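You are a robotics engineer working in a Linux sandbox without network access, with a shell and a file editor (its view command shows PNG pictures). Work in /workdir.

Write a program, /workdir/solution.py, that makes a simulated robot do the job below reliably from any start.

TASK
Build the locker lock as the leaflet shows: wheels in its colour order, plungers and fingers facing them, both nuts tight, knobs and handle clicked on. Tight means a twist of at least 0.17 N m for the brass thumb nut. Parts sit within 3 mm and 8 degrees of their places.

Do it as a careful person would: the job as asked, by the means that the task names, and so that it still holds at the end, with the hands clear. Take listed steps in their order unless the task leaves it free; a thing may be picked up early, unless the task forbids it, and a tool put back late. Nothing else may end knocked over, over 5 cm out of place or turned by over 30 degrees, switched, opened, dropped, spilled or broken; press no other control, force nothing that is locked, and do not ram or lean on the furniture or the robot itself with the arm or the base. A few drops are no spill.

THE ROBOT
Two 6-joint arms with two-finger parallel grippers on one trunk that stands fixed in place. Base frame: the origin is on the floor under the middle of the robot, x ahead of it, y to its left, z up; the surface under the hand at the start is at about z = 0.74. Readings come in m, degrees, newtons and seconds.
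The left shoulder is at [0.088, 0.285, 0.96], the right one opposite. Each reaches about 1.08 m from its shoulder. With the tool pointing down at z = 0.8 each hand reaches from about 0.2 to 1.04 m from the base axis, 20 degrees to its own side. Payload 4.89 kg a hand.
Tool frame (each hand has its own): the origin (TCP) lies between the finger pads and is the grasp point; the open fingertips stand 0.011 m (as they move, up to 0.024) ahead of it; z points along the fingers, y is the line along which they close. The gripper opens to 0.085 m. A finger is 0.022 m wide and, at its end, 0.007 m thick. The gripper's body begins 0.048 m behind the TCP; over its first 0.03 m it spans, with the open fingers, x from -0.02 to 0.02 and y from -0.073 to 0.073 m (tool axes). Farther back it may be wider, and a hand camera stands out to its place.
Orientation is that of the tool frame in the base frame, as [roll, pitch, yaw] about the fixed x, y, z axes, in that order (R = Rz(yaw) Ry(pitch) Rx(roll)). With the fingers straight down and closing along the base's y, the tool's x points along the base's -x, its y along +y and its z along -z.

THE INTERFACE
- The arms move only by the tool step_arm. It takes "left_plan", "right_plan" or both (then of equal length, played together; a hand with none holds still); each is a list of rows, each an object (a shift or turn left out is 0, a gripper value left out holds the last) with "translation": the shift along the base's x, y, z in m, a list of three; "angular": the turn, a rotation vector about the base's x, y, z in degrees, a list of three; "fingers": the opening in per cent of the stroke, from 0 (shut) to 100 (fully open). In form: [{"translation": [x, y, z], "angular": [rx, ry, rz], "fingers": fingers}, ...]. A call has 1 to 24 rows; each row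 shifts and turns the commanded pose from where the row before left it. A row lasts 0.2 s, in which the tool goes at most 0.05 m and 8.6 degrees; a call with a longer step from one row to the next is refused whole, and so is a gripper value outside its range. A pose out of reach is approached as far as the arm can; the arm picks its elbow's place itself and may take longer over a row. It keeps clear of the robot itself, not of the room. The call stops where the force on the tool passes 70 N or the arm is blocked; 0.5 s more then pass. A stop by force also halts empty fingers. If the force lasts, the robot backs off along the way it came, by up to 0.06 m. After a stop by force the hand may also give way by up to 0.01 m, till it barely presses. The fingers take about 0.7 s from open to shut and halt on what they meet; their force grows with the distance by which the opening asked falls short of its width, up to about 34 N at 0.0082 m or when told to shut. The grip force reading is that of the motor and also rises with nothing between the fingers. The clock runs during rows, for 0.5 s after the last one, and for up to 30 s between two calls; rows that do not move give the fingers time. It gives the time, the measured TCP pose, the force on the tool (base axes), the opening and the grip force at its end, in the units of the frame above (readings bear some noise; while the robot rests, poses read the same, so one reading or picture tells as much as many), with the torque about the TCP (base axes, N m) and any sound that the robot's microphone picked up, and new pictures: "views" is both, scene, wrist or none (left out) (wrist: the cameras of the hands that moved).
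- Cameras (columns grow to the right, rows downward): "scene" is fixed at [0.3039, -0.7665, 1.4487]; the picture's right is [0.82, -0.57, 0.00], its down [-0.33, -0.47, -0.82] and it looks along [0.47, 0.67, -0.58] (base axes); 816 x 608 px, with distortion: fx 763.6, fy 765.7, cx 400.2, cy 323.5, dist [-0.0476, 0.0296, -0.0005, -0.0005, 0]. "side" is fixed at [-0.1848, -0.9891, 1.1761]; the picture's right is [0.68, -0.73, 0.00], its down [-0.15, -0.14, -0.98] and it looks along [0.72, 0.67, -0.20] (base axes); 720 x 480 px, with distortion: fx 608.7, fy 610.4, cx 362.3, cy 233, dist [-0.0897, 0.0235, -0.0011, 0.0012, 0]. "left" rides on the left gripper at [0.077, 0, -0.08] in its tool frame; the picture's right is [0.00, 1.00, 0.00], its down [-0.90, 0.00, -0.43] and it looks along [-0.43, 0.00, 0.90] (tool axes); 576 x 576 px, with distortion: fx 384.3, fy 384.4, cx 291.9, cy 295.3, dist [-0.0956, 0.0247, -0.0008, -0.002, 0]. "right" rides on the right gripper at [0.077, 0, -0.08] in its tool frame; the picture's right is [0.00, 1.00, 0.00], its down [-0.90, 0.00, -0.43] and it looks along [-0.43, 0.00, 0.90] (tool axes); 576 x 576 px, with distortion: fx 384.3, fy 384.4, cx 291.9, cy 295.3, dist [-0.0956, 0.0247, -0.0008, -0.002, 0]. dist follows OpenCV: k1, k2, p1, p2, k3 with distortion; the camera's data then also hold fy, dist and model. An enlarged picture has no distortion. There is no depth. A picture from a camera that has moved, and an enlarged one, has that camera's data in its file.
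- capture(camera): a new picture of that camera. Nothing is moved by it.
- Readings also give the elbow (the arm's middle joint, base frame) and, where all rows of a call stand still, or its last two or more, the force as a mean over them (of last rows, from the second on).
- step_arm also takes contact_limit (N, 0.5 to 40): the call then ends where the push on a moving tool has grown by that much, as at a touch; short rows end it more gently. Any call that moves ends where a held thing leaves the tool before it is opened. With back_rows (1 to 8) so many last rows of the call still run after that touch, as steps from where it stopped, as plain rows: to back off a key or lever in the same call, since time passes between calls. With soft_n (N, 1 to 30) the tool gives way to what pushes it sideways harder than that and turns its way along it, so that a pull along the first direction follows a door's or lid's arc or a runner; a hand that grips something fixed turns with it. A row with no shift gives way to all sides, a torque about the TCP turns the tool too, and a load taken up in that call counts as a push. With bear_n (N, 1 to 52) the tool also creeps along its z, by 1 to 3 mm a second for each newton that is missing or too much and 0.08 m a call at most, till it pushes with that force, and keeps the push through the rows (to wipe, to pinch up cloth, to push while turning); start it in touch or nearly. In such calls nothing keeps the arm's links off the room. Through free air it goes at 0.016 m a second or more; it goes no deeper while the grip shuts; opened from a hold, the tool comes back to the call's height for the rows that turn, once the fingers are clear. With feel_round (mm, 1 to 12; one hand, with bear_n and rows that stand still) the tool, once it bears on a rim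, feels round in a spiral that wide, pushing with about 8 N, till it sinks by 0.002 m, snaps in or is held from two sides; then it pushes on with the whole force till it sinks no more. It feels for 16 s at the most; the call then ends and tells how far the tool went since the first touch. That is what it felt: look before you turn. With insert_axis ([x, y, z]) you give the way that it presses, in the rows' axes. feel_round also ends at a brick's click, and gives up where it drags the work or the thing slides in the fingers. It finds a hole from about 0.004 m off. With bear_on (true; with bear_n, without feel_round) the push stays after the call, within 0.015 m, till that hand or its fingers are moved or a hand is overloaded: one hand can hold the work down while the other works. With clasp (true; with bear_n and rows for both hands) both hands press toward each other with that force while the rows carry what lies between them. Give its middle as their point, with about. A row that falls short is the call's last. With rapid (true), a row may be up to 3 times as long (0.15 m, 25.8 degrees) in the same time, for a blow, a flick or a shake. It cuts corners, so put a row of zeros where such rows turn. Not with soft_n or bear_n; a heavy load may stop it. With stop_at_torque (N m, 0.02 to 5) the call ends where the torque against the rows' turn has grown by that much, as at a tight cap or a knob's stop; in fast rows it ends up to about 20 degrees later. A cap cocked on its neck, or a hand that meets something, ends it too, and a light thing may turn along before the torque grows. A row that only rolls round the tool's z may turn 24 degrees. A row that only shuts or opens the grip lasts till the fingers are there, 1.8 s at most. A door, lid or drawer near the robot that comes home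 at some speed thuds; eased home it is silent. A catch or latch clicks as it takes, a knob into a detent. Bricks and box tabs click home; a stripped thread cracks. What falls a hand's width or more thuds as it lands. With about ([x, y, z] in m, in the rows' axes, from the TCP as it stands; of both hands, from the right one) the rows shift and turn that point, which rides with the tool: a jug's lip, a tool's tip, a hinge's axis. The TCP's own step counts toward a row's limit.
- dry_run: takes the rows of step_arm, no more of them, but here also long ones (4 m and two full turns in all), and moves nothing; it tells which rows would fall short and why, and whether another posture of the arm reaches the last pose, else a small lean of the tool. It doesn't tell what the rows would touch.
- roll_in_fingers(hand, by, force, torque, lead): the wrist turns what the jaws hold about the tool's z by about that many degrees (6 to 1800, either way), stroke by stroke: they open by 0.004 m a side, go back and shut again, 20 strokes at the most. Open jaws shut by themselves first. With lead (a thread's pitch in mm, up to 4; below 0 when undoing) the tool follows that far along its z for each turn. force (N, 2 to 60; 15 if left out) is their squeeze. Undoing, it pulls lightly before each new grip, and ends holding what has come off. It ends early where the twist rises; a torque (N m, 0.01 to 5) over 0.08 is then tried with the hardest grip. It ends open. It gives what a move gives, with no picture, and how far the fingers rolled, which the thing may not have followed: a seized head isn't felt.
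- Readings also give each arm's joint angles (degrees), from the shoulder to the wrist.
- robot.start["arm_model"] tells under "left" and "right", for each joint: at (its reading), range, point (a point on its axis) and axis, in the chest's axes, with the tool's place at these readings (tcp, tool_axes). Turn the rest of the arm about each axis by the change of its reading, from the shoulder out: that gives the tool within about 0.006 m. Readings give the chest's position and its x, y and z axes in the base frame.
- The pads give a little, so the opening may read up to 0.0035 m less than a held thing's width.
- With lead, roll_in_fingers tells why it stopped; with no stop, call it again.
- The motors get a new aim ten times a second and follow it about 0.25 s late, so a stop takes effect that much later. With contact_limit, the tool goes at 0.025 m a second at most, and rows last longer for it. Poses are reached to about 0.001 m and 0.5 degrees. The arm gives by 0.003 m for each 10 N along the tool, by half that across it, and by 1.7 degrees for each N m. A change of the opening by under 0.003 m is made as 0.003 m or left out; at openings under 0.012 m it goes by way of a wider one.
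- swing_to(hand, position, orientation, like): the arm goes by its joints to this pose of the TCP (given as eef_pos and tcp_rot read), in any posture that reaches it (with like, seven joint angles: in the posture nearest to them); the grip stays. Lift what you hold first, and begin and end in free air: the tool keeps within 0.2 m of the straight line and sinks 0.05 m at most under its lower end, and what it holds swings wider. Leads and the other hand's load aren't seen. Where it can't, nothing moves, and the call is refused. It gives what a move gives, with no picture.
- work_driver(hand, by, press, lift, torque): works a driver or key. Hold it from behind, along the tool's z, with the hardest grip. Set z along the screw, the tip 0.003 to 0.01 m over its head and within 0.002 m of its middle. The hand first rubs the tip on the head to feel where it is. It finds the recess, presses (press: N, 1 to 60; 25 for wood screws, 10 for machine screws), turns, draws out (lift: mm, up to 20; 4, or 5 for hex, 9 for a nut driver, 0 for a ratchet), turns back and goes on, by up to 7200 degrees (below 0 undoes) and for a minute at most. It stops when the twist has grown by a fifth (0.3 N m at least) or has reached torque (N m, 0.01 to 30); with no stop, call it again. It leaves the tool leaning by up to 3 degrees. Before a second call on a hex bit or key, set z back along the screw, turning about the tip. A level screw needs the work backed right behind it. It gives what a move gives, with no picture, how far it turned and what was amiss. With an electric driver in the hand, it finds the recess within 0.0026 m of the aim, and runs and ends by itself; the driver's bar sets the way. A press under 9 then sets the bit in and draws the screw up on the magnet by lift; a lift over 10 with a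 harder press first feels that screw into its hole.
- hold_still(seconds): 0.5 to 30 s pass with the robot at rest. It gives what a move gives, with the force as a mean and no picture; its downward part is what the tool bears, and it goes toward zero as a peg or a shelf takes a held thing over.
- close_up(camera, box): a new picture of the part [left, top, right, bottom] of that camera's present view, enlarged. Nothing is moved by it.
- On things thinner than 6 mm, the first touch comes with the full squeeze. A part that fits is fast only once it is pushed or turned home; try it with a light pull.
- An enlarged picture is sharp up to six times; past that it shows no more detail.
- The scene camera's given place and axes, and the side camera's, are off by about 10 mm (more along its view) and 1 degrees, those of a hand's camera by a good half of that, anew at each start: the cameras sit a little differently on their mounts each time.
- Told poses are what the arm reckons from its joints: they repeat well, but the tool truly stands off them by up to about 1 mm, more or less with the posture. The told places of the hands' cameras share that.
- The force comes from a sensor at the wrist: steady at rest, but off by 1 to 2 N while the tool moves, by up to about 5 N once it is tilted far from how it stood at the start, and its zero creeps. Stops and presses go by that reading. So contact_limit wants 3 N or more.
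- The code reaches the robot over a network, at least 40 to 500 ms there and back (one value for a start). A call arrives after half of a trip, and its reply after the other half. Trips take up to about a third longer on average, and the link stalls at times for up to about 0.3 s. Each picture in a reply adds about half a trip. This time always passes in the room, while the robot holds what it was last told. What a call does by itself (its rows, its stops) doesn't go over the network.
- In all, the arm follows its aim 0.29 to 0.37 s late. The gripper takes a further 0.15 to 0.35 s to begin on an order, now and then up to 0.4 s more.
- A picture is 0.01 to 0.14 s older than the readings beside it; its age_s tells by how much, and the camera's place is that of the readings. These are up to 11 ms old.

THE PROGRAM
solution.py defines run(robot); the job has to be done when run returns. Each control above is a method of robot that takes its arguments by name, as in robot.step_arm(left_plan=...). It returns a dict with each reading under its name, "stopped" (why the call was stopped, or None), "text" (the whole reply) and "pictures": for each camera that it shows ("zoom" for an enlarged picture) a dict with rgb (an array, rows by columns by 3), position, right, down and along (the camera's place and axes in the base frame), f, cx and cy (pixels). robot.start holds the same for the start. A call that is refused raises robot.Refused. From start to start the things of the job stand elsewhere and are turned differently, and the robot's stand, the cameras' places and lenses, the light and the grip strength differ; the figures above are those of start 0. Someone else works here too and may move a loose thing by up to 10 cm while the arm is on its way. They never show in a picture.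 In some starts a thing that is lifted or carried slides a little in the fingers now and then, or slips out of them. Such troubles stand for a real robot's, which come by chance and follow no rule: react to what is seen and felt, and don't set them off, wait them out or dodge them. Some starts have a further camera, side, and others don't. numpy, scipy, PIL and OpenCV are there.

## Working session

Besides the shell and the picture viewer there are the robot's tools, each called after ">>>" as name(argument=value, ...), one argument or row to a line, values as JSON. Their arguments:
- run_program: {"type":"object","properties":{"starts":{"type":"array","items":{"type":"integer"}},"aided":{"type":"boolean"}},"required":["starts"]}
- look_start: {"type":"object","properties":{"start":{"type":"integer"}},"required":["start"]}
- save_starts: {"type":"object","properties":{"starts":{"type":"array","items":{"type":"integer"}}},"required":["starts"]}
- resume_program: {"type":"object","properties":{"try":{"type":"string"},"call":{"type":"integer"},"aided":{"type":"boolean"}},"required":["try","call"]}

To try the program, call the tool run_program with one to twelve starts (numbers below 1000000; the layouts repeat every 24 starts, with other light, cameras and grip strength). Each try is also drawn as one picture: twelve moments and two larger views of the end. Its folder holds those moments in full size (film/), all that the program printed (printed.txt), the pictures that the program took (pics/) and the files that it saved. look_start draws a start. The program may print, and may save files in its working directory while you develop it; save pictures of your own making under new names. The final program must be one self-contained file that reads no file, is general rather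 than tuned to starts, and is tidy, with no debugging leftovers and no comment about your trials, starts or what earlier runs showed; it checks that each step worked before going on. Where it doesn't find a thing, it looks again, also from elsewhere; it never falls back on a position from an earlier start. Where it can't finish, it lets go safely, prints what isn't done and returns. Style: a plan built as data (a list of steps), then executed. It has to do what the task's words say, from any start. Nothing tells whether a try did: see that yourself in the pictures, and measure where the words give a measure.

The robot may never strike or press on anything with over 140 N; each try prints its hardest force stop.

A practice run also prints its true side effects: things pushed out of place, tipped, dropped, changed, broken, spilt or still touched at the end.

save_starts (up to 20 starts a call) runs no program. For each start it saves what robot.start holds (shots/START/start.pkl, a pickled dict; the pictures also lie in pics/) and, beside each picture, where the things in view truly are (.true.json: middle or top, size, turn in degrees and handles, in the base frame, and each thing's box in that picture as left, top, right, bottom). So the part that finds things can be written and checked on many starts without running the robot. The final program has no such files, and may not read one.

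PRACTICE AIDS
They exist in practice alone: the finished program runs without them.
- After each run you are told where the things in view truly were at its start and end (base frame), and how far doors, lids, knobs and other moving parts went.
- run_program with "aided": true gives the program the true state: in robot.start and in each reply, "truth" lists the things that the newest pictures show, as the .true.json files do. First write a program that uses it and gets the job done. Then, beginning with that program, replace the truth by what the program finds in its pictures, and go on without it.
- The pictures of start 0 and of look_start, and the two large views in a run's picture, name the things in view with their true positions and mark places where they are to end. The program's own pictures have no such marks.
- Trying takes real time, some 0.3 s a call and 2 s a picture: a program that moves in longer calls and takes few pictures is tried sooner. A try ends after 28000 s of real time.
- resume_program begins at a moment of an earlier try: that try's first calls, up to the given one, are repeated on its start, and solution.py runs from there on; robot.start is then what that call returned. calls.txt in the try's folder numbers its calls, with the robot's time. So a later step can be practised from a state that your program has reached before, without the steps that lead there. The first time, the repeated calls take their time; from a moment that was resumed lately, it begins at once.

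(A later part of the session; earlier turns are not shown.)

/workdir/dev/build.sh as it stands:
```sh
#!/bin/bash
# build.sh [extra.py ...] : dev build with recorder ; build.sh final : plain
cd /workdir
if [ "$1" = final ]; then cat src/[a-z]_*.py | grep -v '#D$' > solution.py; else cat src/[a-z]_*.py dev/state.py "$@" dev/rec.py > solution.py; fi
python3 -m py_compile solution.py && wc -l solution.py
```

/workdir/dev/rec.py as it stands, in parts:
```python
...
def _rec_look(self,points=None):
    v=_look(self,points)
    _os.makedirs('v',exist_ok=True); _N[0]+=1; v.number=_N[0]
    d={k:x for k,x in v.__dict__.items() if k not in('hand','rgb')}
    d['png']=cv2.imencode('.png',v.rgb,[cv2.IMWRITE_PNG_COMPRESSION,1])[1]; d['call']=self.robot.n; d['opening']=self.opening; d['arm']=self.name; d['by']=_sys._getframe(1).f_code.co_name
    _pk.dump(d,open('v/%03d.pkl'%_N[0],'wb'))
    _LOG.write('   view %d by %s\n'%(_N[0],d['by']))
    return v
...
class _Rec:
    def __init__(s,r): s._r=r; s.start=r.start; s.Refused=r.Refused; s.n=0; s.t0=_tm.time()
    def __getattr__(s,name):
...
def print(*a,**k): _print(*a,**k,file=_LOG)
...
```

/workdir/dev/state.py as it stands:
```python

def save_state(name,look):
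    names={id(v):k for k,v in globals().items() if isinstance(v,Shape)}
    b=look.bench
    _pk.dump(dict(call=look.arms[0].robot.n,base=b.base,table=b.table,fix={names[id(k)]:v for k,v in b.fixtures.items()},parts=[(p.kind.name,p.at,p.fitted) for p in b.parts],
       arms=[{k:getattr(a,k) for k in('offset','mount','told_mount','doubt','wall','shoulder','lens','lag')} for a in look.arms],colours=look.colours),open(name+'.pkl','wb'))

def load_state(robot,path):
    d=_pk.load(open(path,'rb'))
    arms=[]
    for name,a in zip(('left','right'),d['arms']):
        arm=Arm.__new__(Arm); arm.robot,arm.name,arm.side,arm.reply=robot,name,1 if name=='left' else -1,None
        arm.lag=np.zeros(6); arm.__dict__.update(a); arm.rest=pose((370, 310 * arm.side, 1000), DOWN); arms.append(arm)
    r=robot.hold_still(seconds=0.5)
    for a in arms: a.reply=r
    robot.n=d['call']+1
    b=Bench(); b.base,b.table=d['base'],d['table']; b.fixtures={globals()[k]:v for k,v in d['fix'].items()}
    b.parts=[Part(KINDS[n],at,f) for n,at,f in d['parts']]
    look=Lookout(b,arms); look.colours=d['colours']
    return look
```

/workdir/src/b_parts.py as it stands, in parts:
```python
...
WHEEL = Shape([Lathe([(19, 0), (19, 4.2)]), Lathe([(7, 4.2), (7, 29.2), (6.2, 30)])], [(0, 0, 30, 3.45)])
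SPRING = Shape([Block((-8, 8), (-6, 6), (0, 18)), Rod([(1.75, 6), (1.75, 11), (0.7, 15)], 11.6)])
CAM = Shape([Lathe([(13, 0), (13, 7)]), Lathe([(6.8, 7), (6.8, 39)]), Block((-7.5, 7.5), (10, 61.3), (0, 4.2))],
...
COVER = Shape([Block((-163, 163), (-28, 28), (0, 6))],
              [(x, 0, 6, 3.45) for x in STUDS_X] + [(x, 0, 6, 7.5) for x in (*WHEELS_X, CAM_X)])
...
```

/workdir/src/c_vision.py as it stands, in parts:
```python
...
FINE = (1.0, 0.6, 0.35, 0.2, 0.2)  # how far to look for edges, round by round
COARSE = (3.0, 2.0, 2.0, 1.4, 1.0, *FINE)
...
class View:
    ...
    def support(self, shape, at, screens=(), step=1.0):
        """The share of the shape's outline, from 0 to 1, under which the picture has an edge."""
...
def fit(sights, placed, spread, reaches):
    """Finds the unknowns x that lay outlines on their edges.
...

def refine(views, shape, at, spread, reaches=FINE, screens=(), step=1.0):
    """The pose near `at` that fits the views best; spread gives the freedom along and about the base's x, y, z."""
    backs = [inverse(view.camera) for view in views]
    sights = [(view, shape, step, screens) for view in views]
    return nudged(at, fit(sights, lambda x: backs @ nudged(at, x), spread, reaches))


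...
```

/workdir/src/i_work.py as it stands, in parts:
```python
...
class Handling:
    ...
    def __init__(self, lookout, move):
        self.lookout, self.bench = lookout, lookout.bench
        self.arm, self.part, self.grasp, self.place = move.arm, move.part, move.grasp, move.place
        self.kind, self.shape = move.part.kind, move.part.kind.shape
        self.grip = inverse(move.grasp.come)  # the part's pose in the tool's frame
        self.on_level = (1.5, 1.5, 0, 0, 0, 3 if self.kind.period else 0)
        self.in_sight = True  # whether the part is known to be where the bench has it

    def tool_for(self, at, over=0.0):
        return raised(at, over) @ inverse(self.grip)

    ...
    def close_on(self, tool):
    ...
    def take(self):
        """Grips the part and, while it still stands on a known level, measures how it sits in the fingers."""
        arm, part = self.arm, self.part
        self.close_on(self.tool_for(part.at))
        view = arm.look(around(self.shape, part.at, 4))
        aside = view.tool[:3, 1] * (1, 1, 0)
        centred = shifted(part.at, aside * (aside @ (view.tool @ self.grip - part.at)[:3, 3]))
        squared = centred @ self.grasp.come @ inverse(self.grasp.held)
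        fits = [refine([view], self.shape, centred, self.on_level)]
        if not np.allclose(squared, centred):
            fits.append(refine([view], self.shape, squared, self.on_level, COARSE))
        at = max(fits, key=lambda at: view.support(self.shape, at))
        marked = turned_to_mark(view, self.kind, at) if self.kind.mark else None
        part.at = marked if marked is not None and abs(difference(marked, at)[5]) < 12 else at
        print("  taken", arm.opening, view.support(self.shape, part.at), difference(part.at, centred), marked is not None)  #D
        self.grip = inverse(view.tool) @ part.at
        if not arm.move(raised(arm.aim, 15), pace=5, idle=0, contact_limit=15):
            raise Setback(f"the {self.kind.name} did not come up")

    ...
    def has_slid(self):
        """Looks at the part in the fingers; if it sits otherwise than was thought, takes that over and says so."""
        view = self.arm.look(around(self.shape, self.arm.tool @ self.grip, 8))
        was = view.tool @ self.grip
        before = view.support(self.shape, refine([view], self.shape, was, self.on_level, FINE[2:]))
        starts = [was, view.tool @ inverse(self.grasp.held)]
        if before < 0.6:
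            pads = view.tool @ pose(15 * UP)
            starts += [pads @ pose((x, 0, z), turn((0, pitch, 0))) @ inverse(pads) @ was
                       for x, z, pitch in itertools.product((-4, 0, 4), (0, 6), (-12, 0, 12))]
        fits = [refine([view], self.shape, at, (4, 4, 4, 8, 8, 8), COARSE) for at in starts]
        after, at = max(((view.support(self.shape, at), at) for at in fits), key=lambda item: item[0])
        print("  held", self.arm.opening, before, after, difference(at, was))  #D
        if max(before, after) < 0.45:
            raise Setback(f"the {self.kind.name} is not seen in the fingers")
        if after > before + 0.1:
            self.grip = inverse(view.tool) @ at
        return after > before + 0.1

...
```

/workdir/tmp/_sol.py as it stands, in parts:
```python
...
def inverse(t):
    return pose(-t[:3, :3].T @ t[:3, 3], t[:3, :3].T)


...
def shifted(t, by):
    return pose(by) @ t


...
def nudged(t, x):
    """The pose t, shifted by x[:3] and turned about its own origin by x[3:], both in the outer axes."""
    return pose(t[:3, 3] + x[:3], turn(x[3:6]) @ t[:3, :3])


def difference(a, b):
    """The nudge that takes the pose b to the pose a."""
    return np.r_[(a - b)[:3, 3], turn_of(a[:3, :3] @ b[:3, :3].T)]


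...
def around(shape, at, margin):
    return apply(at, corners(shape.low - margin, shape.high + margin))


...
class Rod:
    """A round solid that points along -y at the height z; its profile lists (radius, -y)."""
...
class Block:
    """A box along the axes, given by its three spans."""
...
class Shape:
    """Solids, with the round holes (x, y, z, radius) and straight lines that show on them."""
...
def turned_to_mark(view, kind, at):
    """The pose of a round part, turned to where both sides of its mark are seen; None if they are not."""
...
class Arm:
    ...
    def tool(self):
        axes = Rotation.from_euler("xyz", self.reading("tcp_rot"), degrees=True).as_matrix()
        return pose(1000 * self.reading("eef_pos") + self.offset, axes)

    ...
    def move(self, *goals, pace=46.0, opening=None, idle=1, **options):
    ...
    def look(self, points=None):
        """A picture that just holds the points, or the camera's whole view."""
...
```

View /workdir/tmp/m1.png

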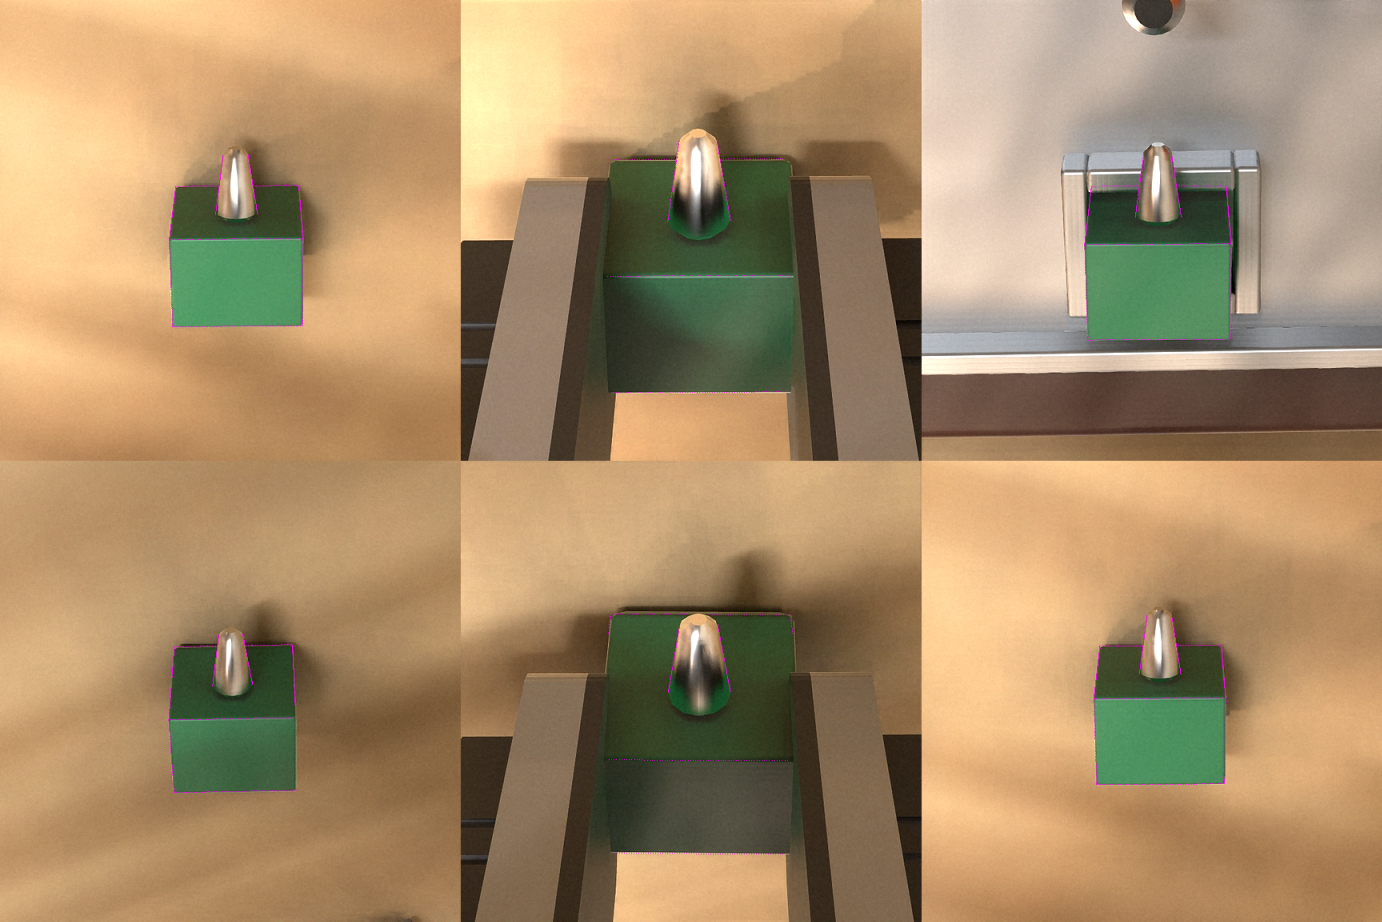

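```bash
cd /workdir && python3 - <<'E'
import re
def sub(f,a,b):
    s=open(f).read(); assert s.count(a)==1,(f,a,s.count(a)); open(f,'w').write(s.replace(a,b))
sub('src/b_parts.py','SPRING = Shape([Block((-8, 8), (-6, 6), (0, 18)), Rod([(1.75, 6), (1.75, 11), (0.7, 15)], 11.6)])',
 'SPRING = Shape([Block((-7.95, 7.95), (-5.9, 5.9), (1.4, 18.1)), Rod([(2.6, 6), (1.5, 13.9), (0.7, 15.1)], 11.3)])')
sub('src/c_vision.py','''def refine(views, shape, at, spread, reaches=FINE, screens=(), step=1.0):
    """The pose near `at` that fits the views best; spread gives the freedom along and about the base's x, y, z."""
    backs = [inverse(view.camera) for view in views]
    sights = [(view, shape, step, screens) for view in views]
    return nudged(at, fit(sights, lambda x: backs @ nudged(at, x), spread, reaches))
''','''def refine(views, shape, at, spread, reaches=FINE, screens=(), step=1.0, axes=np.eye(3)):
    """The pose near `at` that fits the views best; spread gives the freedom along and about each of the axes."""
    def moved(x):
        return nudged(at, (x.reshape(2, 3) @ axes).ravel())

    backs = [inverse(view.camera) for view in views]
    return moved(fit([(view, shape, step, screens) for view in views], lambda x: backs @ moved(x), spread, reaches))
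''')
sub('src/i_work.py','''        self.close_on(self.tool_for(part.at))
        view = arm.look(around(self.shape, part.at, 4))
        aside = view.tool[:3, 1] * (1, 1, 0)
        centred = shifted(part.at, aside * (aside @ (view.tool @ self.grip - part.at)[:3, 3]))
        squared = centred @ self.grasp.come @ inverse(self.grasp.held)
        fits = [refine([view], self.shape, centred, self.on_level)]
        if not np.allclose(squared, centred):
            fits.append(refine([view], self.shape, squared, self.on_level, COARSE))
        at = max(fits, key=lambda at: view.support(self.shape, at))
        marked = turned_to_mark(view, self.kind, at) if self.kind.mark else None
        part.at = marked if marked is not None and abs(difference(marked, at)[5]) < 12 else at
        print("  taken", arm.opening, view.support(self.shape, part.at), difference(part.at, centred), marked is not None)  #D
        self.grip = inverse(view.tool) @ part.at
''','''        self.close_on(self.tool_for(part.at))
        self.grip = inverse(self.grasp.held)
        if self.measured:
            view = arm.look(around(self.shape, part.at, 4))
            aside = view.tool[:3, 1] * (1, 1, 0)
            centred = shifted(part.at, aside * (aside @ (view.tool @ self.grip - part.at)[:3, 3]))
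            at = refine([view], self.shape, centred, self.on_level)
            marked = turned_to_mark(view, self.kind, at) if self.kind.mark else None
            part.at = marked if marked is not None and abs(difference(marked, at)[5]) < 12 else at
            print("  taken", arm.opening, view.support(self.shape, part.at), difference(part.at, centred), marked is not None)  #D
            self.grip = inverse(view.tool) @ part.at
''')
sub('src/i_work.py','''        self.on_level = (1.5''','''        self.measured = np.allclose(move.grasp.come, move.grasp.held)  # not so if the squeeze is to turn the part
        self.on_level = (1.5''')
sub('src/i_work.py','''        before = view.support(self.shape, refine([view], self.shape, was, self.on_level, FINE[2:]))
        starts = [was, view.tool @ inverse(self.grasp.held)]
        if before < 0.6:
''','''        before = view.support(self.shape, refine([view], self.shape, was, self.on_level, FINE[2:])) * self.measured
        starts = [was]
        if before < 0.8:
''')
sub('src/i_work.py','''        fits = [refine([view], self.shape, at, (4, 4, 4, 8, 8, 8), COARSE) for at in starts]
''','''        axes = np.array([np.cross(view.tool[:3, 1], was[:3, 2]), view.tool[:3, 1], was[:3, 2]])
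        spread = (4, 4, 4, 8 * (self.shape is COVER), 8, 8 * bool(self.kind.period))
        fits = [refine([view], self.shape, at, spread, COARSE, axes=axes) for at in starts]
''')
sub('src/i_work.py','''            self.grip = inverse(view.tool) @ at
        return''','''            self.grip, self.measured = inverse(view.tool) @ at, True
        return''')
sub('dev/rec.py',"d['call']=self.robot.n;","d['call']=self.robot.n; d['truth']=self.robot.truth;")
sub('dev/rec.py',"s.n=0; s.t0","s.n=0; s.truth=None; s.t0")
sub('dev/rec.py',"s.n+=1\n","s.n+=1; s.truth=r.get('truth') or s.truth\n")
E
cat > dev/sub.py <<'E'
def sub(f,a,b):
    s=open(f).read(); assert s.count(a)==1,(f,a,s.count(a)); open(f,'w').write(s.replace(a,b))
E
dev/build.sh
```

```text
1737 solution.py
```

>>> run_program(
  starts=[0,1,2,3,4,5,6,7,8,9,10,11],
  aided=true,
)

```text
start 0: the program ran to its end; ended at 560 s after 296 calls; force stops 0; side effects: none; picture: runs/015_start0/film.png
truly, at the start (base frame, m): white collar middle [0.735, 0.241, 0.744], turned -50.0 degrees; red code wheel middle [0.962, 0.026, 0.755], turned -15.0 degrees; green click spring middle [0.578, 0.215, 0.749], turned -82.0 degrees; white collar middle [0.882, 0.288, 0.744], turned 13.0 degrees; yellow code wheel middle [0.932, 0.471, 0.755], turned 73.0 degrees; green click spring middle [0.678, 0.145, 0.749], turned -75.0 degrees; white collar middle [0.786, 0.337, 0.744], turned 170.0 degrees; blue code wheel middle [0.977, 0.115, 0.755], turned 93.0 degrees; green click spring middle [1.0, 0.205, 0.749], turned -115.0 degrees; brass fence bar middle [1.036, 0.368, 0.747], turned 110.0 degrees; steel latch cam middle [0.846, -0.479, 0.76], turned 4.0 degrees; orange spacer middle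 [0.669, 0.051, 0.75], turned -67.0 degrees; orange spacer middle [0.618, -0.216, 0.75], turned 5.0 degrees; teal lock cover middle [0.958, -0.205, 0.757], turned -104.0 degrees; black number knob middle [0.717, -0.023, 0.75], turned 3.0 degrees; black number knob middle [0.612, -0.09, 0.75], turned -93.0 degrees
truly, at the end (base frame, m): white collar middle [0.85, 0.128, 0.766], turned -66.0 degrees; red code wheel middle [0.85, 0.128, 0.786], turned -90.0 degrees; green click spring middle [0.881, 0.066, 0.771], turned -90.0 degrees; white collar middle [0.85, 0.066, 0.766], turned -1.0 degrees; yellow code wheel middle [0.85, 0.066, 0.786], turned -89.0 degrees; green click spring middle [0.88, 0.128, 0.771], turned -91.0 degrees; white collar middle [0.85, 0.004, 0.766], turned 154.0 degrees; blue code wheel middle [0.85, 0.004, 0.786], turned -89.0 degrees; green click spring middle [0.881, 0.004, 0.771], turned -90.0 degrees; brass fence bar middle [1.036, 0.368, 0.747], turned 110.0 degrees; steel latch cam middle [0.874, -0.063, 0.786], turned -92.0 degrees; orange spacer middle [0.85, 0.178, 0.772], turned -69.0 degrees; orange spacer middle [0.85, -0.119, 0.772], turned 20.0 degrees; teal lock cover middle [0.958, -0.205, 0.757], turned -104.0 degrees; black number knob middle [0.717, -0.023, 0.75], turned 3.0 degrees; black number knob middle [0.612, -0.09, 0.75], turned -93.0 degrees

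start 1: the program ran to its end; ended at 1418 s after 574 calls; force stops 0; side effects: none; picture: runs/015_start1/film.png
truly, at the start (base frame, m): white collar middle [0.679, 0.37, 0.744], turned 116.0 degrees; red code wheel middle [0.873, 0.439, 0.755], turned 135.0 degrees; green click spring middle [0.949, 0.121, 0.749], turned 95.0 degrees; white collar middle [0.734, 0.17, 0.744], turned -53.0 degrees; yellow code wheel middle [0.843, 0.318, 0.755], turned -159.0 degrees; green click spring middle [0.947, 0.227, 0.749], turned 42.0 degrees; white collar middle [0.707, 0.131, 0.744], turned -88.0 degrees; blue code wheel middle [0.682, 0.284, 0.755], turned 10.0 degrees; green click spring middle [0.768, 0.357, 0.749], turned 51.0 degrees; brass fence bar middle [0.992, 0.318, 0.747], turned 174.0 degrees; steel latch cam middle [0.867, -0.236, 0.76], turned 135.0 degrees; orange spacer middle [0.906, -0.165, 0.75], turned 53.0 degrees; orange spacer middle [0.648, -0.262, 0.75], turned 99.0 degrees; teal lock cover middle [0.995, -0.139, 0.757], turned -89.0 degrees; black number knob middle [0.716, 0.034, 0.75], turned -15.0 degrees; black number knob middle [0.932, -0.43, 0.75], turned -158.0 degrees
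truly, at the end (base frame, m): white collar middle [0.85, 0.004, 0.766], turned 88.0 degrees; red code wheel middle [0.85, 0.128, 0.786], turned -93.0 degrees; green click spring middle [0.88, 0.004, 0.771], turned -92.0 degrees; white collar middle [0.85, 0.127, 0.766], turned -54.0 degrees; yellow code wheel middle [0.85, 0.065, 0.786], turned -89.0 degrees; green click spring middle [0.88, 0.128, 0.771], turned -90.0 degrees; white collar middle [0.85, 0.065, 0.766], turned -85.0 degrees; blue code wheel middle [0.85, 0.004, 0.786], turned -84.0 degrees; green click spring middle [0.88, 0.065, 0.771], turned -91.0 degrees; brass fence bar middle [0.819, 0.065, 0.769], turned -90.0 degrees; steel latch cam middle [0.875, -0.063, 0.782], turned -90.0 degrees; orange spacer middle [0.85, 0.178, 0.772], turned 7.0 degrees; orange spacer middle [0.85, -0.118, 0.772], turned 114.0 degrees; teal lock cover middle [0.85, 0.03, 0.785], turned -90.0 degrees; black number knob middle [0.85, 0.128, 0.8], turned -91.0 degrees; black number knob middle [0.85, 0.004, 0.8], turned -90.0 degrees

start 2: the program ran to its end; ended at 1392 s after 486 calls; force stops 0; side effects: none; picture: runs/015_start2/film.png
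truly, at the start (base frame, m): white collar middle [0.994, 0.059, 0.744], turned 23.0 degrees; red code wheel middle [0.751, 0.295, 0.755], turned -84.0 degrees; green click spring middle [0.942, 0.426, 0.749], turned 79.0 degrees; white collar middle [1.058, 0.127, 0.744], turned 67.0 degrees; yellow code wheel middle [0.854, 0.518, 0.755], turned -18.0 degrees; green click spring middle [0.889, 0.294, 0.749], turned -60.0 degrees; white collar middle [0.869, 0.251, 0.744], turned -174.0 degrees; blue code wheel middle [1.052, 0.355, 0.755], turned 93.0 degrees; green click spring middle [0.66, 0.077, 0.749], turned -33.0 degrees; brass fence bar middle [0.953, 0.206, 0.747], turned -87.0 degrees; steel latch cam middle [0.699, -0.053, 0.76], turned 89.0 degrees; orange spacer middle [0.706, -0.432, 0.75], turned -151.0 degrees; orange spacer middle [0.844, -0.402, 0.75], turned 133.0 degrees; teal lock cover middle [0.989, -0.2, 0.757], turned -86.0 degrees; black number knob middle [0.751, -0.155, 0.75], turned -51.0 degrees; black number knob middle [0.582, -0.245, 0.75], turned 114.0 degrees
truly, at the end (base frame, m): white collar middle [0.85, 0.065, 0.766], turned 113.0 degrees; red code wheel middle [0.85, 0.128, 0.786], turned -90.0 degrees; green click spring middle [0.881, 0.004, 0.771], turned -89.0 degrees; white collar middle [0.851, 0.004, 0.766], turned 174.0 degrees; yellow code wheel middle [0.85, 0.065, 0.786], turned -90.0 degrees; green click spring middle [0.88, 0.128, 0.771], turned -91.0 degrees; white collar middle [0.849, 0.128, 0.766], turned 171.0 degrees; blue code wheel middle [0.85, 0.004, 0.786], turned -80.0 degrees; green click spring middle [0.88, 0.065, 0.771], turned -91.0 degrees; brass fence bar middle [0.819, 0.066, 0.769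], turned -90.0 degrees; steel latch cam middle [0.874, -0.062, 0.782], turned -89.0 degrees; orange spacer middle [0.85, -0.118, 0.772], turned -121.0 degrees; orange spacer middle [0.85, 0.178, 0.772], turned 32.0 degrees; teal lock cover middle [0.85, 0.03, 0.785], turned -90.0 degrees; black number knob middle [0.85, 0.128, 0.8], turned -88.0 degrees; black number knob middle [0.85, 0.065, 0.8], turned -92.0 degrees

start 3: the program ran to its end; ended at 86 s after 34 calls; force stops 0; side effects: none; picture: runs/015_start3/film.png
truly, at the start (base frame, m): white collar middle [0.725, -0.04, 0.744], turned -174.0 degrees; red code wheel middle [0.982, 0.466, 0.755], turned 115.0 degrees; green click spring middle [0.711, 0.261, 0.749], turned -39.0 degrees; white collar middle [0.766, 0.406, 0.744], turned -178.0 degrees; yellow code wheel middle [0.892, 0.364, 0.755], turned 39.0 degrees; green click spring middle [0.983, 0.245, 0.749], turned -45.0 degrees; white collar middle [0.948, 0.565, 0.744], turned 125.0 degrees; blue code wheel middle [0.718, 0.138, 0.755], turned -108.0 degrees; green click spring middle [0.717, 0.405, 0.749], turned -122.0 degrees; brass fence bar middle [0.649, 0.579, 0.747], turned 5.0 degrees; steel latch cam middle [0.737, 0.04, 0.76], turned 6.0 degrees; orange spacer middle [0.661, -0.063, 0.75], turned -102.0 degrees; orange spacer middle [0.88, -0.104, 0.75], turned 7.0 degrees; teal lock cover middle [0.966, -0.096, 0.757], turned -96.0 degrees; black number knob middle [0.626, 0.099, 0.75], turned 143.0 degrees; black number knob middle [0.95, 0.181, 0.75], turned 96.0 degrees
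truly, at the end (base frame, m): white collar middle [0.725, -0.04, 0.744], turned -174.0 degrees; red code wheel middle [0.982, 0.466, 0.755], turned 115.0 degrees; green click spring middle [0.711, 0.261, 0.749], turned -39.0 degrees; white collar middle [0.766, 0.406, 0.744], turned -178.0 degrees; yellow code wheel middle [0.892, 0.364, 0.755], turned 39.0 degrees; green click spring middle [0.983, 0.245, 0.749], turned -45.0 degrees; white collar middle [0.948, 0.565, 0.744], turned 125.0 degrees; blue code wheel middle [0.718, 0.138, 0.755], turned -108.0 degrees; green click spring middle [0.717, 0.405, 0.749], turned -122.0 degrees; brass fence bar middle [0.649, 0.579, 0.747], turned 5.0 degrees; steel latch cam middle [0.737, 0.04, 0.76], turned 6.0 degrees; orange spacer middle [0.661, -0.063, 0.75], turned -102.0 degrees; orange spacer middle [0.88, -0.104, 0.75], turned 7.0 degrees; teal lock cover middle [0.966, -0.096, 0.757], turned -96.0 degrees; black number knob middle [0.626, 0.099, 0.75], turned 143.0 degrees; black number knob middle [0.95, 0.181, 0.75], turned 96.0 degrees

start 4: the program ran to its end; ended at 1264 s after 463 calls; force stops 0; side effects: none; picture: runs/015_start4/film.png
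truly, at the start (base frame, m): white collar middle [0.757, 0.37, 0.744], turned -34.0 degrees; red code wheel middle [1.001, 0.007, 0.755], turned 175.0 degrees; green click spring middle [0.958, 0.287, 0.749], turned -50.0 degrees; white collar middle [0.7, 0.112, 0.744], turned -158.0 degrees; yellow code wheel middle [1.037, 0.477, 0.755], turned -93.0 degrees; green click spring middle [0.905, 0.35, 0.749], turned 20.0 degrees; white collar middle [0.853, 0.491, 0.744], turned 128.0 degrees; blue code wheel middle [0.704, -0.023, 0.755], turned 59.0 degrees; green click spring middle [0.846, 0.278, 0.749], turned 55.0 degrees; brass fence bar middle [1.008, 0.25, 0.747], turned -90.0 degrees; steel latch cam middle [0.591, -0.199, 0.76], turned 106.0 degrees; orange spacer middle [0.645, 0.013, 0.75], turned -28.0 degrees; orange spacer middle [0.701, -0.146, 0.75], turned -13.0 degrees; teal lock cover middle [0.963, -0.215, 0.757], turned -95.0 degrees; black number knob middle [0.776, -0.294, 0.75], turned 82.0 degrees; black number knob middle [0.827, -0.204, 0.75], turned -168.0 degrees
truly, at the end (base frame, m): white collar middle [0.85, 0.066, 0.766], turned -47.0 degrees; red code wheel middle [0.85, 0.128, 0.786], turned -89.0 degrees; green click spring middle [0.88, 0.065, 0.771], turned -90.0 degrees; white collar middle [0.85, 0.128, 0.766], turned -157.0 degrees; yellow code wheel middle [0.85, 0.066, 0.786], turned -87.0 degrees; green click spring middle [0.88, 0.128, 0.771], turned -89.0 degrees; blue code wheel middle [0.85, 0.003, 0.786], turned -87.0 degrees; green click spring middle [0.881, 0.004, 0.771], turned -89.0 degrees; brass fence bar middle [0.819, 0.066, 0.769], turned -90.0 degrees; steel latch cam middle [0.875, -0.062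, 0.782], turned -90.0 degrees; orange spacer middle [0.851, 0.178, 0.772], turned -12.0 degrees; orange spacer middle [0.85, -0.118, 0.772], turned -7.0 degrees; teal lock cover middle [0.85, 0.03, 0.785], turned -90.0 degrees; black number knob middle [0.85, 0.003, 0.8], turned -90.0 degrees; black number knob middle [0.85, 0.128, 0.8], turned -90.0 degrees; black number knob middle [0.85, 0.066, 0.8], turned -87.0 degrees

start 5: the program ran to its end; ended at 591 s after 286 calls; force stops 0; side effects: none; picture: runs/015_start5/film.png
truly, at the start (base frame, m): white collar middle [0.851, 0.341, 0.744], turned -82.0 degrees; red code wheel middle [0.737, 0.247, 0.755], turned 169.0 degrees; green click spring middle [0.682, 0.093, 0.749], turned -55.0 degrees; white collar middle [1.042, 0.39, 0.744], turned 154.0 degrees; yellow code wheel middle [1.026, 0.495, 0.755], turned -79.0 degrees; green click spring middle [1.098, 0.337, 0.749], turned 42.0 degrees; white collar middle [0.819, 0.502, 0.744], turned 113.0 degrees; blue code wheel middle [0.75, 0.41, 0.755], turned -140.0 degrees; green click spring middle [0.736, 0.022, 0.749], turned -4.0 degrees; brass fence bar middle [0.981, 0.105, 0.747], turned -73.0 degrees; steel latch cam middle [0.682, -0.098, 0.76], turned -3.0 degrees; orange spacer middle [0.758, -0.11, 0.75], turned 0.0 degrees; orange spacer middle [0.659, -0.223, 0.75], turned 111.0 degrees; teal lock cover middle [0.984, -0.184, 0.757], turned -84.0 degrees; black number knob middle [0.69, -0.025, 0.75], turned 163.0 degrees; black number knob middle [0.69, -0.3, 0.75], turned -61.0 degrees
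truly, at the end (base frame, m): white collar middle [0.85, 0.128, 0.766], turned -96.0 degrees; red code wheel middle [0.85, 0.128, 0.786], turned -91.0 degrees; green click spring middle [0.881, 0.128, 0.771], turned -91.0 degrees; white collar middle [0.85, 0.004, 0.766], turned -84.0 degrees; yellow code wheel middle [0.85, 0.066, 0.786], turned -87.0 degrees; green click spring middle [0.88, 0.004, 0.771], turned -90.0 degrees; white collar middle [0.85, 0.066, 0.766], turned -172.0 degrees; blue code wheel middle [0.85, 0.004, 0.786], turned -95.0 degrees; green click spring middle [0.88, 0.066, 0.771], turned -91.0 degrees; brass fence bar middle [0.981, 0.105, 0.747], turned -73.0 degrees; steel latch cam middle [0.855, -0.109, 0.77], turned 114.0 degrees; orange spacer middle [0.85, 0.177, 0.772], turned 1.0 degrees; orange spacer middle [0.849, -0.118, 0.772], turned 127.0 degrees; teal lock cover middle [0.984, -0.184, 0.757], turned -84.0 degrees; black number knob middle [0.69, -0.025, 0.75], turned 163.0 degrees; black number knob middle [0.69, -0.3, 0.75], turned -61.0 degrees

start 6: the program ran to its end; ended at 1342 s after 524 calls; force stops 0; side effects: none; picture: runs/015_start6/film.png
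truly, at the start (base frame, m): white collar middle [0.987, 0.256, 0.744], turned -135.0 degrees; red code wheel middle [0.831, 0.398, 0.755], turned -177.0 degrees; green click spring middle [0.895, 0.506, 0.749], turned 44.0 degrees; white collar middle [0.707, 0.051, 0.744], turned -34.0 degrees; yellow code wheel middle [0.69, 0.412, 0.755], turned -33.0 degrees; green click spring middle [0.621, 0.118, 0.749], turned -49.0 degrees; white collar middle [0.73, 0.183, 0.744], turned 94.0 degrees; blue code wheel middle [0.85, 0.266, 0.755], turned 4.0 degrees; green click spring middle [0.787, 0.316, 0.749], turned -67.0 degrees; brass fence bar middle [1.062, 0.38, 0.747], turned 87.0 degrees; steel latch cam middle [0.625, -0.054, 0.76], turned 103.0 degrees; orange spacer middle [0.8, -0.327, 0.75], turned 89.0 degrees; orange spacer middle [0.755, -0.123, 0.75], turned -71.0 degrees; teal lock cover middle [0.985, -0.201, 0.757], turned -83.0 degrees; black number knob middle [0.88, -0.356, 0.75], turned -19.0 degrees; black number knob middle [0.625, -0.187, 0.75], turned 42.0 degrees
truly, at the end (base frame, m): white collar middle [0.85, 0.004, 0.766], turned -129.0 degrees; red code wheel middle [0.85, 0.127, 0.786], turned -94.0 degrees; green click spring middle [0.879, 0.004, 0.77], turned -90.0 degrees; white collar middle [0.85, 0.065, 0.766], turned -35.0 degrees; yellow code wheel middle [0.85, 0.065, 0.786], turned -80.0 degrees; green click spring middle [0.881, 0.066, 0.771], turned -90.0 degrees; white collar middle [0.85, 0.127, 0.766], turned 94.0 degrees; blue code wheel middle [0.85, 0.004, 0.786], turned -88.0 degrees; green click spring middle [0.88, 0.128, 0.771], turned -88.0 degrees; brass fence bar middle [0.819, 0.066, 0.769], turned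 -90.0 degrees; steel latch cam middle [0.875, -0.062, 0.782], turned -91.0 degrees; orange spacer middle [0.85, -0.119, 0.772], turned 104.0 degrees; orange spacer middle [0.85, 0.178, 0.772], turned -56.0 degrees; teal lock cover middle [0.85, 0.03, 0.785], turned -90.0 degrees; black number knob middle [0.85, 0.004, 0.8], turned -93.0 degrees; black number knob middle [0.85, 0.065, 0.8], turned -88.0 degrees

start 7: the program ran to its end; ended at 1557 s after 531 calls; force stops 0; side effects: none; picture: runs/015_start7/film.png
truly, at the start (base frame, m): white collar middle [0.639, 0.033, 0.744], turned -82.0 degrees; red code wheel middle [0.891, 0.287, 0.755], turned -7.0 degrees; green click spring middle [0.949, -0.057, 0.749], turned -151.0 degrees; white collar middle [0.744, 0.094, 0.744], turned -159.0 degrees; yellow code wheel middle [0.854, 0.458, 0.755], turned -60.0 degrees; green click spring middle [0.968, 0.353, 0.749], turned -50.0 degrees; white collar middle [0.833, 0.337, 0.744], turned -121.0 degrees; blue code wheel middle [1.018, 0.051, 0.755], turned 19.0 degrees; green click spring middle [0.973, 0.206, 0.749], turned -16.0 degrees; brass fence bar middle [0.832, 0.185, 0.747], turned -170.0 degrees; steel latch cam middle [0.915, -0.257, 0.76], turned 49.0 degrees; orange spacer middle [0.865, -0.395, 0.75], turned -55.0 degrees; orange spacer middle [0.786, -0.475, 0.75], turned 1.0 degrees; teal lock cover middle [1.005, -0.236, 0.757], turned -90.0 degrees; black number knob middle [0.665, -0.035, 0.75], turned 134.0 degrees; black number knob middle [0.885, -0.466, 0.75], turned -116.0 degrees
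truly, at the end (base frame, m): white collar middle [0.85, 0.016, 0.766], turned -98.0 degrees; red code wheel middle [0.85, 0.078, 0.786], turned -93.0 degrees; green click spring middle [0.881, 0.016, 0.771], turned -89.0 degrees; white collar middle [0.85, 0.078, 0.766], turned -161.0 degrees; yellow code wheel middle [0.85, 0.016, 0.786], turned -92.0 degrees; green click spring middle [0.88, 0.078, 0.771], turned -88.0 degrees; white collar middle [0.85, -0.046, 0.766], turned -30.0 degrees; blue code wheel middle [0.849, -0.046, 0.786], turned -91.0 degrees; green click spring middle [0.881, -0.047, 0.771], turned -90.0 degrees; brass fence bar middle [0.819, 0.016, 0.769], turned -90.0 degrees; steel latch cam middle [0.875, -0.112, 0.782], turned -89.0 degrees; orange spacer middle [0.85, 0.127, 0.772], turned -144.0 degrees; orange spacer middle [0.85, -0.168, 0.772], turned 36.0 degrees; teal lock cover middle [0.85, -0.021, 0.785], turned -90.0 degrees; black number knob middle [0.85, 0.078, 0.8], turned -99.0 degrees; black number knob middle [0.849, -0.046, 0.8], turned -92.0 degrees

start 8: the program ran to its end; ended at 78 s after 33 calls; force stops 0; side effects: none; picture: runs/015_start8/film.png
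truly, at the start (base frame, m): white collar middle [0.645, 0.368, 0.744], turned 11.0 degrees; red code wheel middle [0.751, 0.056, 0.755], turned 18.0 degrees; green click spring middle [0.731, 0.238, 0.749], turned 83.0 degrees; white collar middle [0.834, 0.441, 0.744], turned 115.0 degrees; yellow code wheel middle [0.843, 0.286, 0.755], turned -128.0 degrees; green click spring middle [0.737, 0.18, 0.749], turned -58.0 degrees; white collar middle [0.634, 0.243, 0.744], turned -76.0 degrees; blue code wheel middle [0.991, 0.034, 0.755], turned 39.0 degrees; green click spring middle [0.596, 0.315, 0.749], turned -99.0 degrees; brass fence bar middle [0.963, 0.443, 0.747], turned -115.0 degrees; steel latch cam middle [0.571, -0.069, 0.76], turned 32.0 degrees; orange spacer middle [0.735, -0.142, 0.75], turned 23.0 degrees; orange spacer middle [0.669, -0.171, 0.75], turned -40.0 degrees; teal lock cover middle [1.002, -0.233, 0.757], turned -87.0 degrees; black number knob middle [0.765, -0.34, 0.75], turned -103.0 degrees; black number knob middle [0.949, -0.489, 0.75], turned 67.0 degrees
truly, at the end (base frame, m): white collar middle [0.645, 0.368, 0.744], turned 11.0 degrees; red code wheel middle [0.751, 0.056, 0.755], turned 18.0 degrees; green click spring middle [0.731, 0.238, 0.749], turned 83.0 degrees; white collar middle [0.834, 0.441, 0.744], turned 115.0 degrees; yellow code wheel middle [0.843, 0.286, 0.755], turned -128.0 degrees; green click spring middle [0.737, 0.18, 0.749], turned -58.0 degrees; white collar middle [0.634, 0.243, 0.744], turned -76.0 degrees; blue code wheel middle [0.991, 0.034, 0.755], turned 39.0 degrees; green click spring middle [0.596, 0.315, 0.749], turned -99.0 degrees; brass fence bar middle [0.963, 0.443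, 0.747], turned -115.0 degrees; steel latch cam middle [0.571, -0.069, 0.76], turned 32.0 degrees; orange spacer middle [0.735, -0.142, 0.75], turned 23.0 degrees; orange spacer middle [0.669, -0.171, 0.75], turned -40.0 degrees; teal lock cover middle [1.002, -0.233, 0.757], turned -87.0 degrees; black number knob middle [0.765, -0.34, 0.75], turned -103.0 degrees; black number knob middle [0.949, -0.489, 0.75], turned 67.0 degrees

start 9: the program ran to its end; ended at 1550 s after 737 calls; force stops 0; side effects: none; picture: runs/015_start9/film.png
truly, at the start (base frame, m): white collar middle [0.955, 0.427, 0.744], turned -77.0 degrees; red code wheel middle [0.915, 0.278, 0.755], turned -37.0 degrees; green click spring middle [1.001, 0.183, 0.749], turned -15.0 degrees; white collar middle [0.935, 0.494, 0.744], turned 113.0 degrees; yellow code wheel middle [0.653, 0.279, 0.755], turned 125.0 degrees; green click spring middle [0.731, 0.069, 0.749], turned 103.0 degrees; white collar middle [0.966, 0.119, 0.744], turned -77.0 degrees; blue code wheel middle [0.739, 0.236, 0.755], turned -138.0 degrees; green click spring middle [0.587, 0.195, 0.749], turned 21.0 degrees; brass fence bar middle [1.117, 0.313, 0.747], turned 176.0 degrees; steel latch cam middle [1.001, 0.061, 0.76], turned -109.0 degrees; orange spacer middle [0.699, -0.229, 0.75], turned 91.0 degrees; orange spacer middle [0.729, -0.451, 0.75], turned 75.0 degrees; teal lock cover middle [0.997, -0.169, 0.757], turned -84.0 degrees; black number knob middle [0.741, -0.058, 0.75], turned -62.0 degrees; black number knob middle [0.737, 0.141, 0.75], turned -139.0 degrees
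truly, at the end (base frame, m): white collar middle [0.85, 0.128, 0.766], turned -107.0 degrees; red code wheel middle [0.85, 0.127, 0.786], turned -90.0 degrees; green click spring middle [0.881, 0.004, 0.771], turned -89.0 degrees; white collar middle [0.851, 0.004, 0.766], turned -97.0 degrees; yellow code wheel middle [0.85, 0.065, 0.786], turned -90.0 degrees; green click spring middle [0.88, 0.128, 0.771], turned -88.0 degrees; white collar middle [0.851, 0.066, 0.766], turned 163.0 degrees; blue code wheel middle [0.85, 0.004, 0.786], turned -92.0 degrees; green click spring middle [0.88, 0.066, 0.771], turned -91.0 degrees; brass fence bar middle [0.82, 0.066, 0.769], turned -90.0 degrees; steel latch cam middle [0.875, -0.062, 0.782], turned -90.0 degrees; orange spacer middle [0.849, 0.178, 0.772], turned 97.0 degrees; orange spacer middle [0.85, -0.118, 0.772], turned 133.0 degrees; teal lock cover middle [0.997, -0.169, 0.757], turned -84.0 degrees; black number knob middle [0.741, -0.058, 0.75], turned -62.0 degrees; black number knob middle [0.737, 0.141, 0.75], turned -139.0 degrees

start 10: the program ran to its end; ended at 1465 s after 604 calls; force stops 0; side effects: none; picture: runs/015_start10/film.png
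truly, at the start (base frame, m): white collar middle [0.807, 0.402, 0.744], turned 176.0 degrees; red code wheel middle [0.771, 0.484, 0.755], turned -46.0 degrees; green click spring middle [0.961, 0.115, 0.749], turned -156.0 degrees; white collar middle [0.617, 0.054, 0.744], turned 96.0 degrees; yellow code wheel middle [0.749, 0.316, 0.755], turned -91.0 degrees; green click spring middle [0.931, 0.285, 0.749], turned 60.0 degrees; white collar middle [0.727, 0.127, 0.744], turned 105.0 degrees; blue code wheel middle [0.813, 0.257, 0.755], turned -73.0 degrees; green click spring middle [0.658, 0.224, 0.749], turned -16.0 degrees; brass fence bar middle [1.098, 0.389, 0.747], turned -74.0 degrees; steel latch cam middle [0.814, -0.372, 0.76], turned -178.0 degrees; orange spacer middle [0.732, -0.161, 0.75], turned 47.0 degrees; orange spacer middle [0.673, -0.115, 0.75], turned 176.0 degrees; teal lock cover middle [0.996, -0.113, 0.757], turned -93.0 degrees; black number knob middle [0.974, -0.4, 0.75], turned -159.0 degrees; black number knob middle [0.739, -0.008, 0.75], turned -21.0 degrees
truly, at the end (base frame, m): white collar middle [0.85, 0.004, 0.766], turned 141.0 degrees; red code wheel middle [0.85, 0.128, 0.786], turned -89.0 degrees; green click spring middle [0.879, 0.004, 0.77], turned -90.0 degrees; white collar middle [0.85, 0.066, 0.766], turned 97.0 degrees; yellow code wheel middle [0.85, 0.065, 0.786], turned -90.0 degrees; green click spring middle [0.88, 0.066, 0.771], turned -91.0 degrees; white collar middle [0.85, 0.128, 0.766], turned 105.0 degrees; blue code wheel middle [0.85, 0.003, 0.786], turned -90.0 degrees; green click spring middle [0.88, 0.128, 0.771], turned -90.0 degrees; brass fence bar middle [0.819, 0.066, 0.769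], turned -90.0 degrees; steel latch cam middle [0.875, -0.062, 0.782], turned -90.0 degrees; orange spacer middle [0.85, -0.118, 0.772], turned 46.0 degrees; orange spacer middle [0.849, 0.178, 0.772], turned -174.0 degrees; teal lock cover middle [0.85, 0.03, 0.785], turned -90.0 degrees; black number knob middle [0.85, 0.065, 0.8], turned -92.0 degrees; black number knob middle [0.85, 0.128, 0.8], turned -86.0 degrees

start 11: the program ran to its end; ended at 1242 s after 475 calls; force stops 0; side effects: none; picture: runs/015_start11/film.png
truly, at the start (base frame, m): white collar middle [1.012, 0.392, 0.744], turned 82.0 degrees; red code wheel middle [0.935, 0.336, 0.755], turned -68.0 degrees; green click spring middle [0.784, 0.581, 0.749], turned -53.0 degrees; white collar middle [0.671, 0.257, 0.744], turned 55.0 degrees; yellow code wheel middle [0.577, 0.331, 0.755], turned 78.0 degrees; green click spring middle [1.055, 0.144, 0.749], turned -78.0 degrees; white collar middle [0.816, 0.353, 0.744], turned 99.0 degrees; blue code wheel middle [0.968, 0.119, 0.755], turned -136.0 degrees; green click spring middle [0.757, 0.352, 0.749], turned -21.0 degrees; brass fence bar middle [0.939, 0.523, 0.747], turned -99.0 degrees; steel latch cam middle [0.886, -0.185, 0.76], turned -32.0 degrees; orange spacer middle [0.931, -0.306, 0.75], turned -33.0 degrees; orange spacer middle [0.838, -0.289, 0.75], turned 46.0 degrees; teal lock cover middle [0.98, -0.103, 0.757], turned -87.0 degrees; black number knob middle [0.788, -0.177, 0.75], turned 10.0 degrees; black number knob middle [0.888, -0.084, 0.75], turned 25.0 degrees
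truly, at the end (base frame, m): white collar middle [0.85, 0.104, 0.766], turned -53.0 degrees; red code wheel middle [0.85, 0.227, 0.786], turned -88.0 degrees; green click spring middle [0.881, 0.166, 0.771], turned -92.0 degrees; white collar middle [0.85, 0.165, 0.766], turned 40.0 degrees; yellow code wheel middle [0.85, 0.165, 0.786], turned -92.0 degrees; green click spring middle [0.881, 0.104, 0.771], turned -91.0 degrees; white collar middle [0.85, 0.228, 0.766], turned 101.0 degrees; blue code wheel middle [0.85, 0.104, 0.786], turned -90.0 degrees; green click spring middle [0.881, 0.228, 0.771], turned -88.0 degrees; brass fence bar middle [0.82, 0.166, 0.769], turned -90.0 degrees; steel latch cam middle [0.875, 0.037, 0.782], turned -90.0 degrees; orange spacer middle [0.849, -0.018, 0.772], turned -17.0 degrees; orange spacer middle [0.85, 0.277, 0.772], turned -43.0 degrees; teal lock cover middle [0.85, 0.13, 0.785], turned -90.0 degrees; black number knob middle [0.85, 0.165, 0.8], turned -89.0 degrees; black number knob middle [0.85, 0.104, 0.8], turned -91.0 degrees
```

```bash
cd /workdir; for s in 0 1 2 3 4 5 6 7 8 9 10 11; do echo "== $s: $(tail -1 runs/015_start$s/log.txt | cut -c1-20)"; grep "SETBACK\|Stopped" runs/015_start$s/log.txt | cut -c1-170; done; du -sh runs; df -h . | tail -1
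```

```text
== 0: #296 871+3.4 step_ar
SETBACK the cam slipped out of the fingers
Stopped because no cam can be gripped. Not done: cam, fence, cover, nut, nut, handle, knob, knob, knob.
== 1: #574 1899+3.4 step_a
SETBACK the fingers shut to 0 mm on the click spring
SETBACK the cam does not go down to its place
SETBACK the cam does not go down to its place
SETBACK the right arm was stopped on its way: stopped in row 9 (right hand): the held thing left the tool; the commanded pose is now the measured one
== 2: #486 1731+3.6 step_a
SETBACK the collar is not where it was left
== 3: #34 138+1.6 step_arm
Stopped because the leaflet cannot be read. Not done: the whole lock.
== 4: #463 1758+3.9 step_a
SETBACK the fence is not where it was left
== 5: #286 909+3.9 step_ar
SETBACK the right arm was stopped on its way: stopped in row 15 (right hand): the held thing left the tool; the commanded pose is now the measured one
Stopped because no cam can be gripped. Not done: cam, fence, cover, nut, nut, handle, knob, knob, knob.
== 6: #524 1820+2.8 step_a
SETBACK the cam does not go down to its place
== 7: #531 2018+4.1 step_a
SETBACK the left arm was stopped on its way: stopped in row 21 (left hand): the held thing left the tool; the commanded pose is now the measured one
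SETBACK the fence did not come up
SETBACK the right arm was stopped on its way: stopped in row 14 (right hand): the held thing left the tool; the commanded pose is now the measured one
SETBACK the right arm was stopped on its way: stopped in row 17 (right hand): the held thing left the tool; the commanded pose is now the measured one
== 8: #33 125+2.4 step_arm
Stopped because the leaflet cannot be read. Not done: the whole lock.
== 9: #737 2296+5.6 step_a
SETBACK the right arm was stopped on its way: stopped in row 5 (right hand): the held thing left the tool; the commanded pose is now the measured one
SETBACK the left arm was stopped on its way: stopped in row 14 (left hand): the held thing left the tool; the commanded pose is now the measured one
SETBACK the click spring is not where it was left
SETBACK the cam does not go down to its place
SETBACK the cam does not go down to its place
SETBACK the cam does not go down to its place
SETBACK the cam does not go down to its place
SETBACK the cam does not go down to its place
Stopped because no cover can be gripped. Not done: cover, nut, nut, handle, knob, knob, knob.
== 10: #604 1987+3.8 step_a
SETBACK the fingers shut to 0 mm on the red wheel
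SETBACK the left arm was stopped on its way: stopped in row 12 (left hand): the held thing left the tool; the commanded pose is now the measured one
SETBACK the cam is not where it was left
SETBACK the right arm was stopped on its way: stopped in row 23 (right hand): the held thing left the tool; the commanded pose is now the measured one
SETBACK the cam does not go down to its place
== 11: #475 1664+1.2 step_a
SETBACK the right arm was stopped on its way: stopped in row 4 (right hand): the held thing left the tool; the commanded pose is now the measured one
SETBACK the left arm was stopped on its way: stopped in row 15 (left hand): the held thing left the tool; the commanded pose is now the measured one
2.6G	runs
/dev/vda        252G  4.2G   78G   6% /
```

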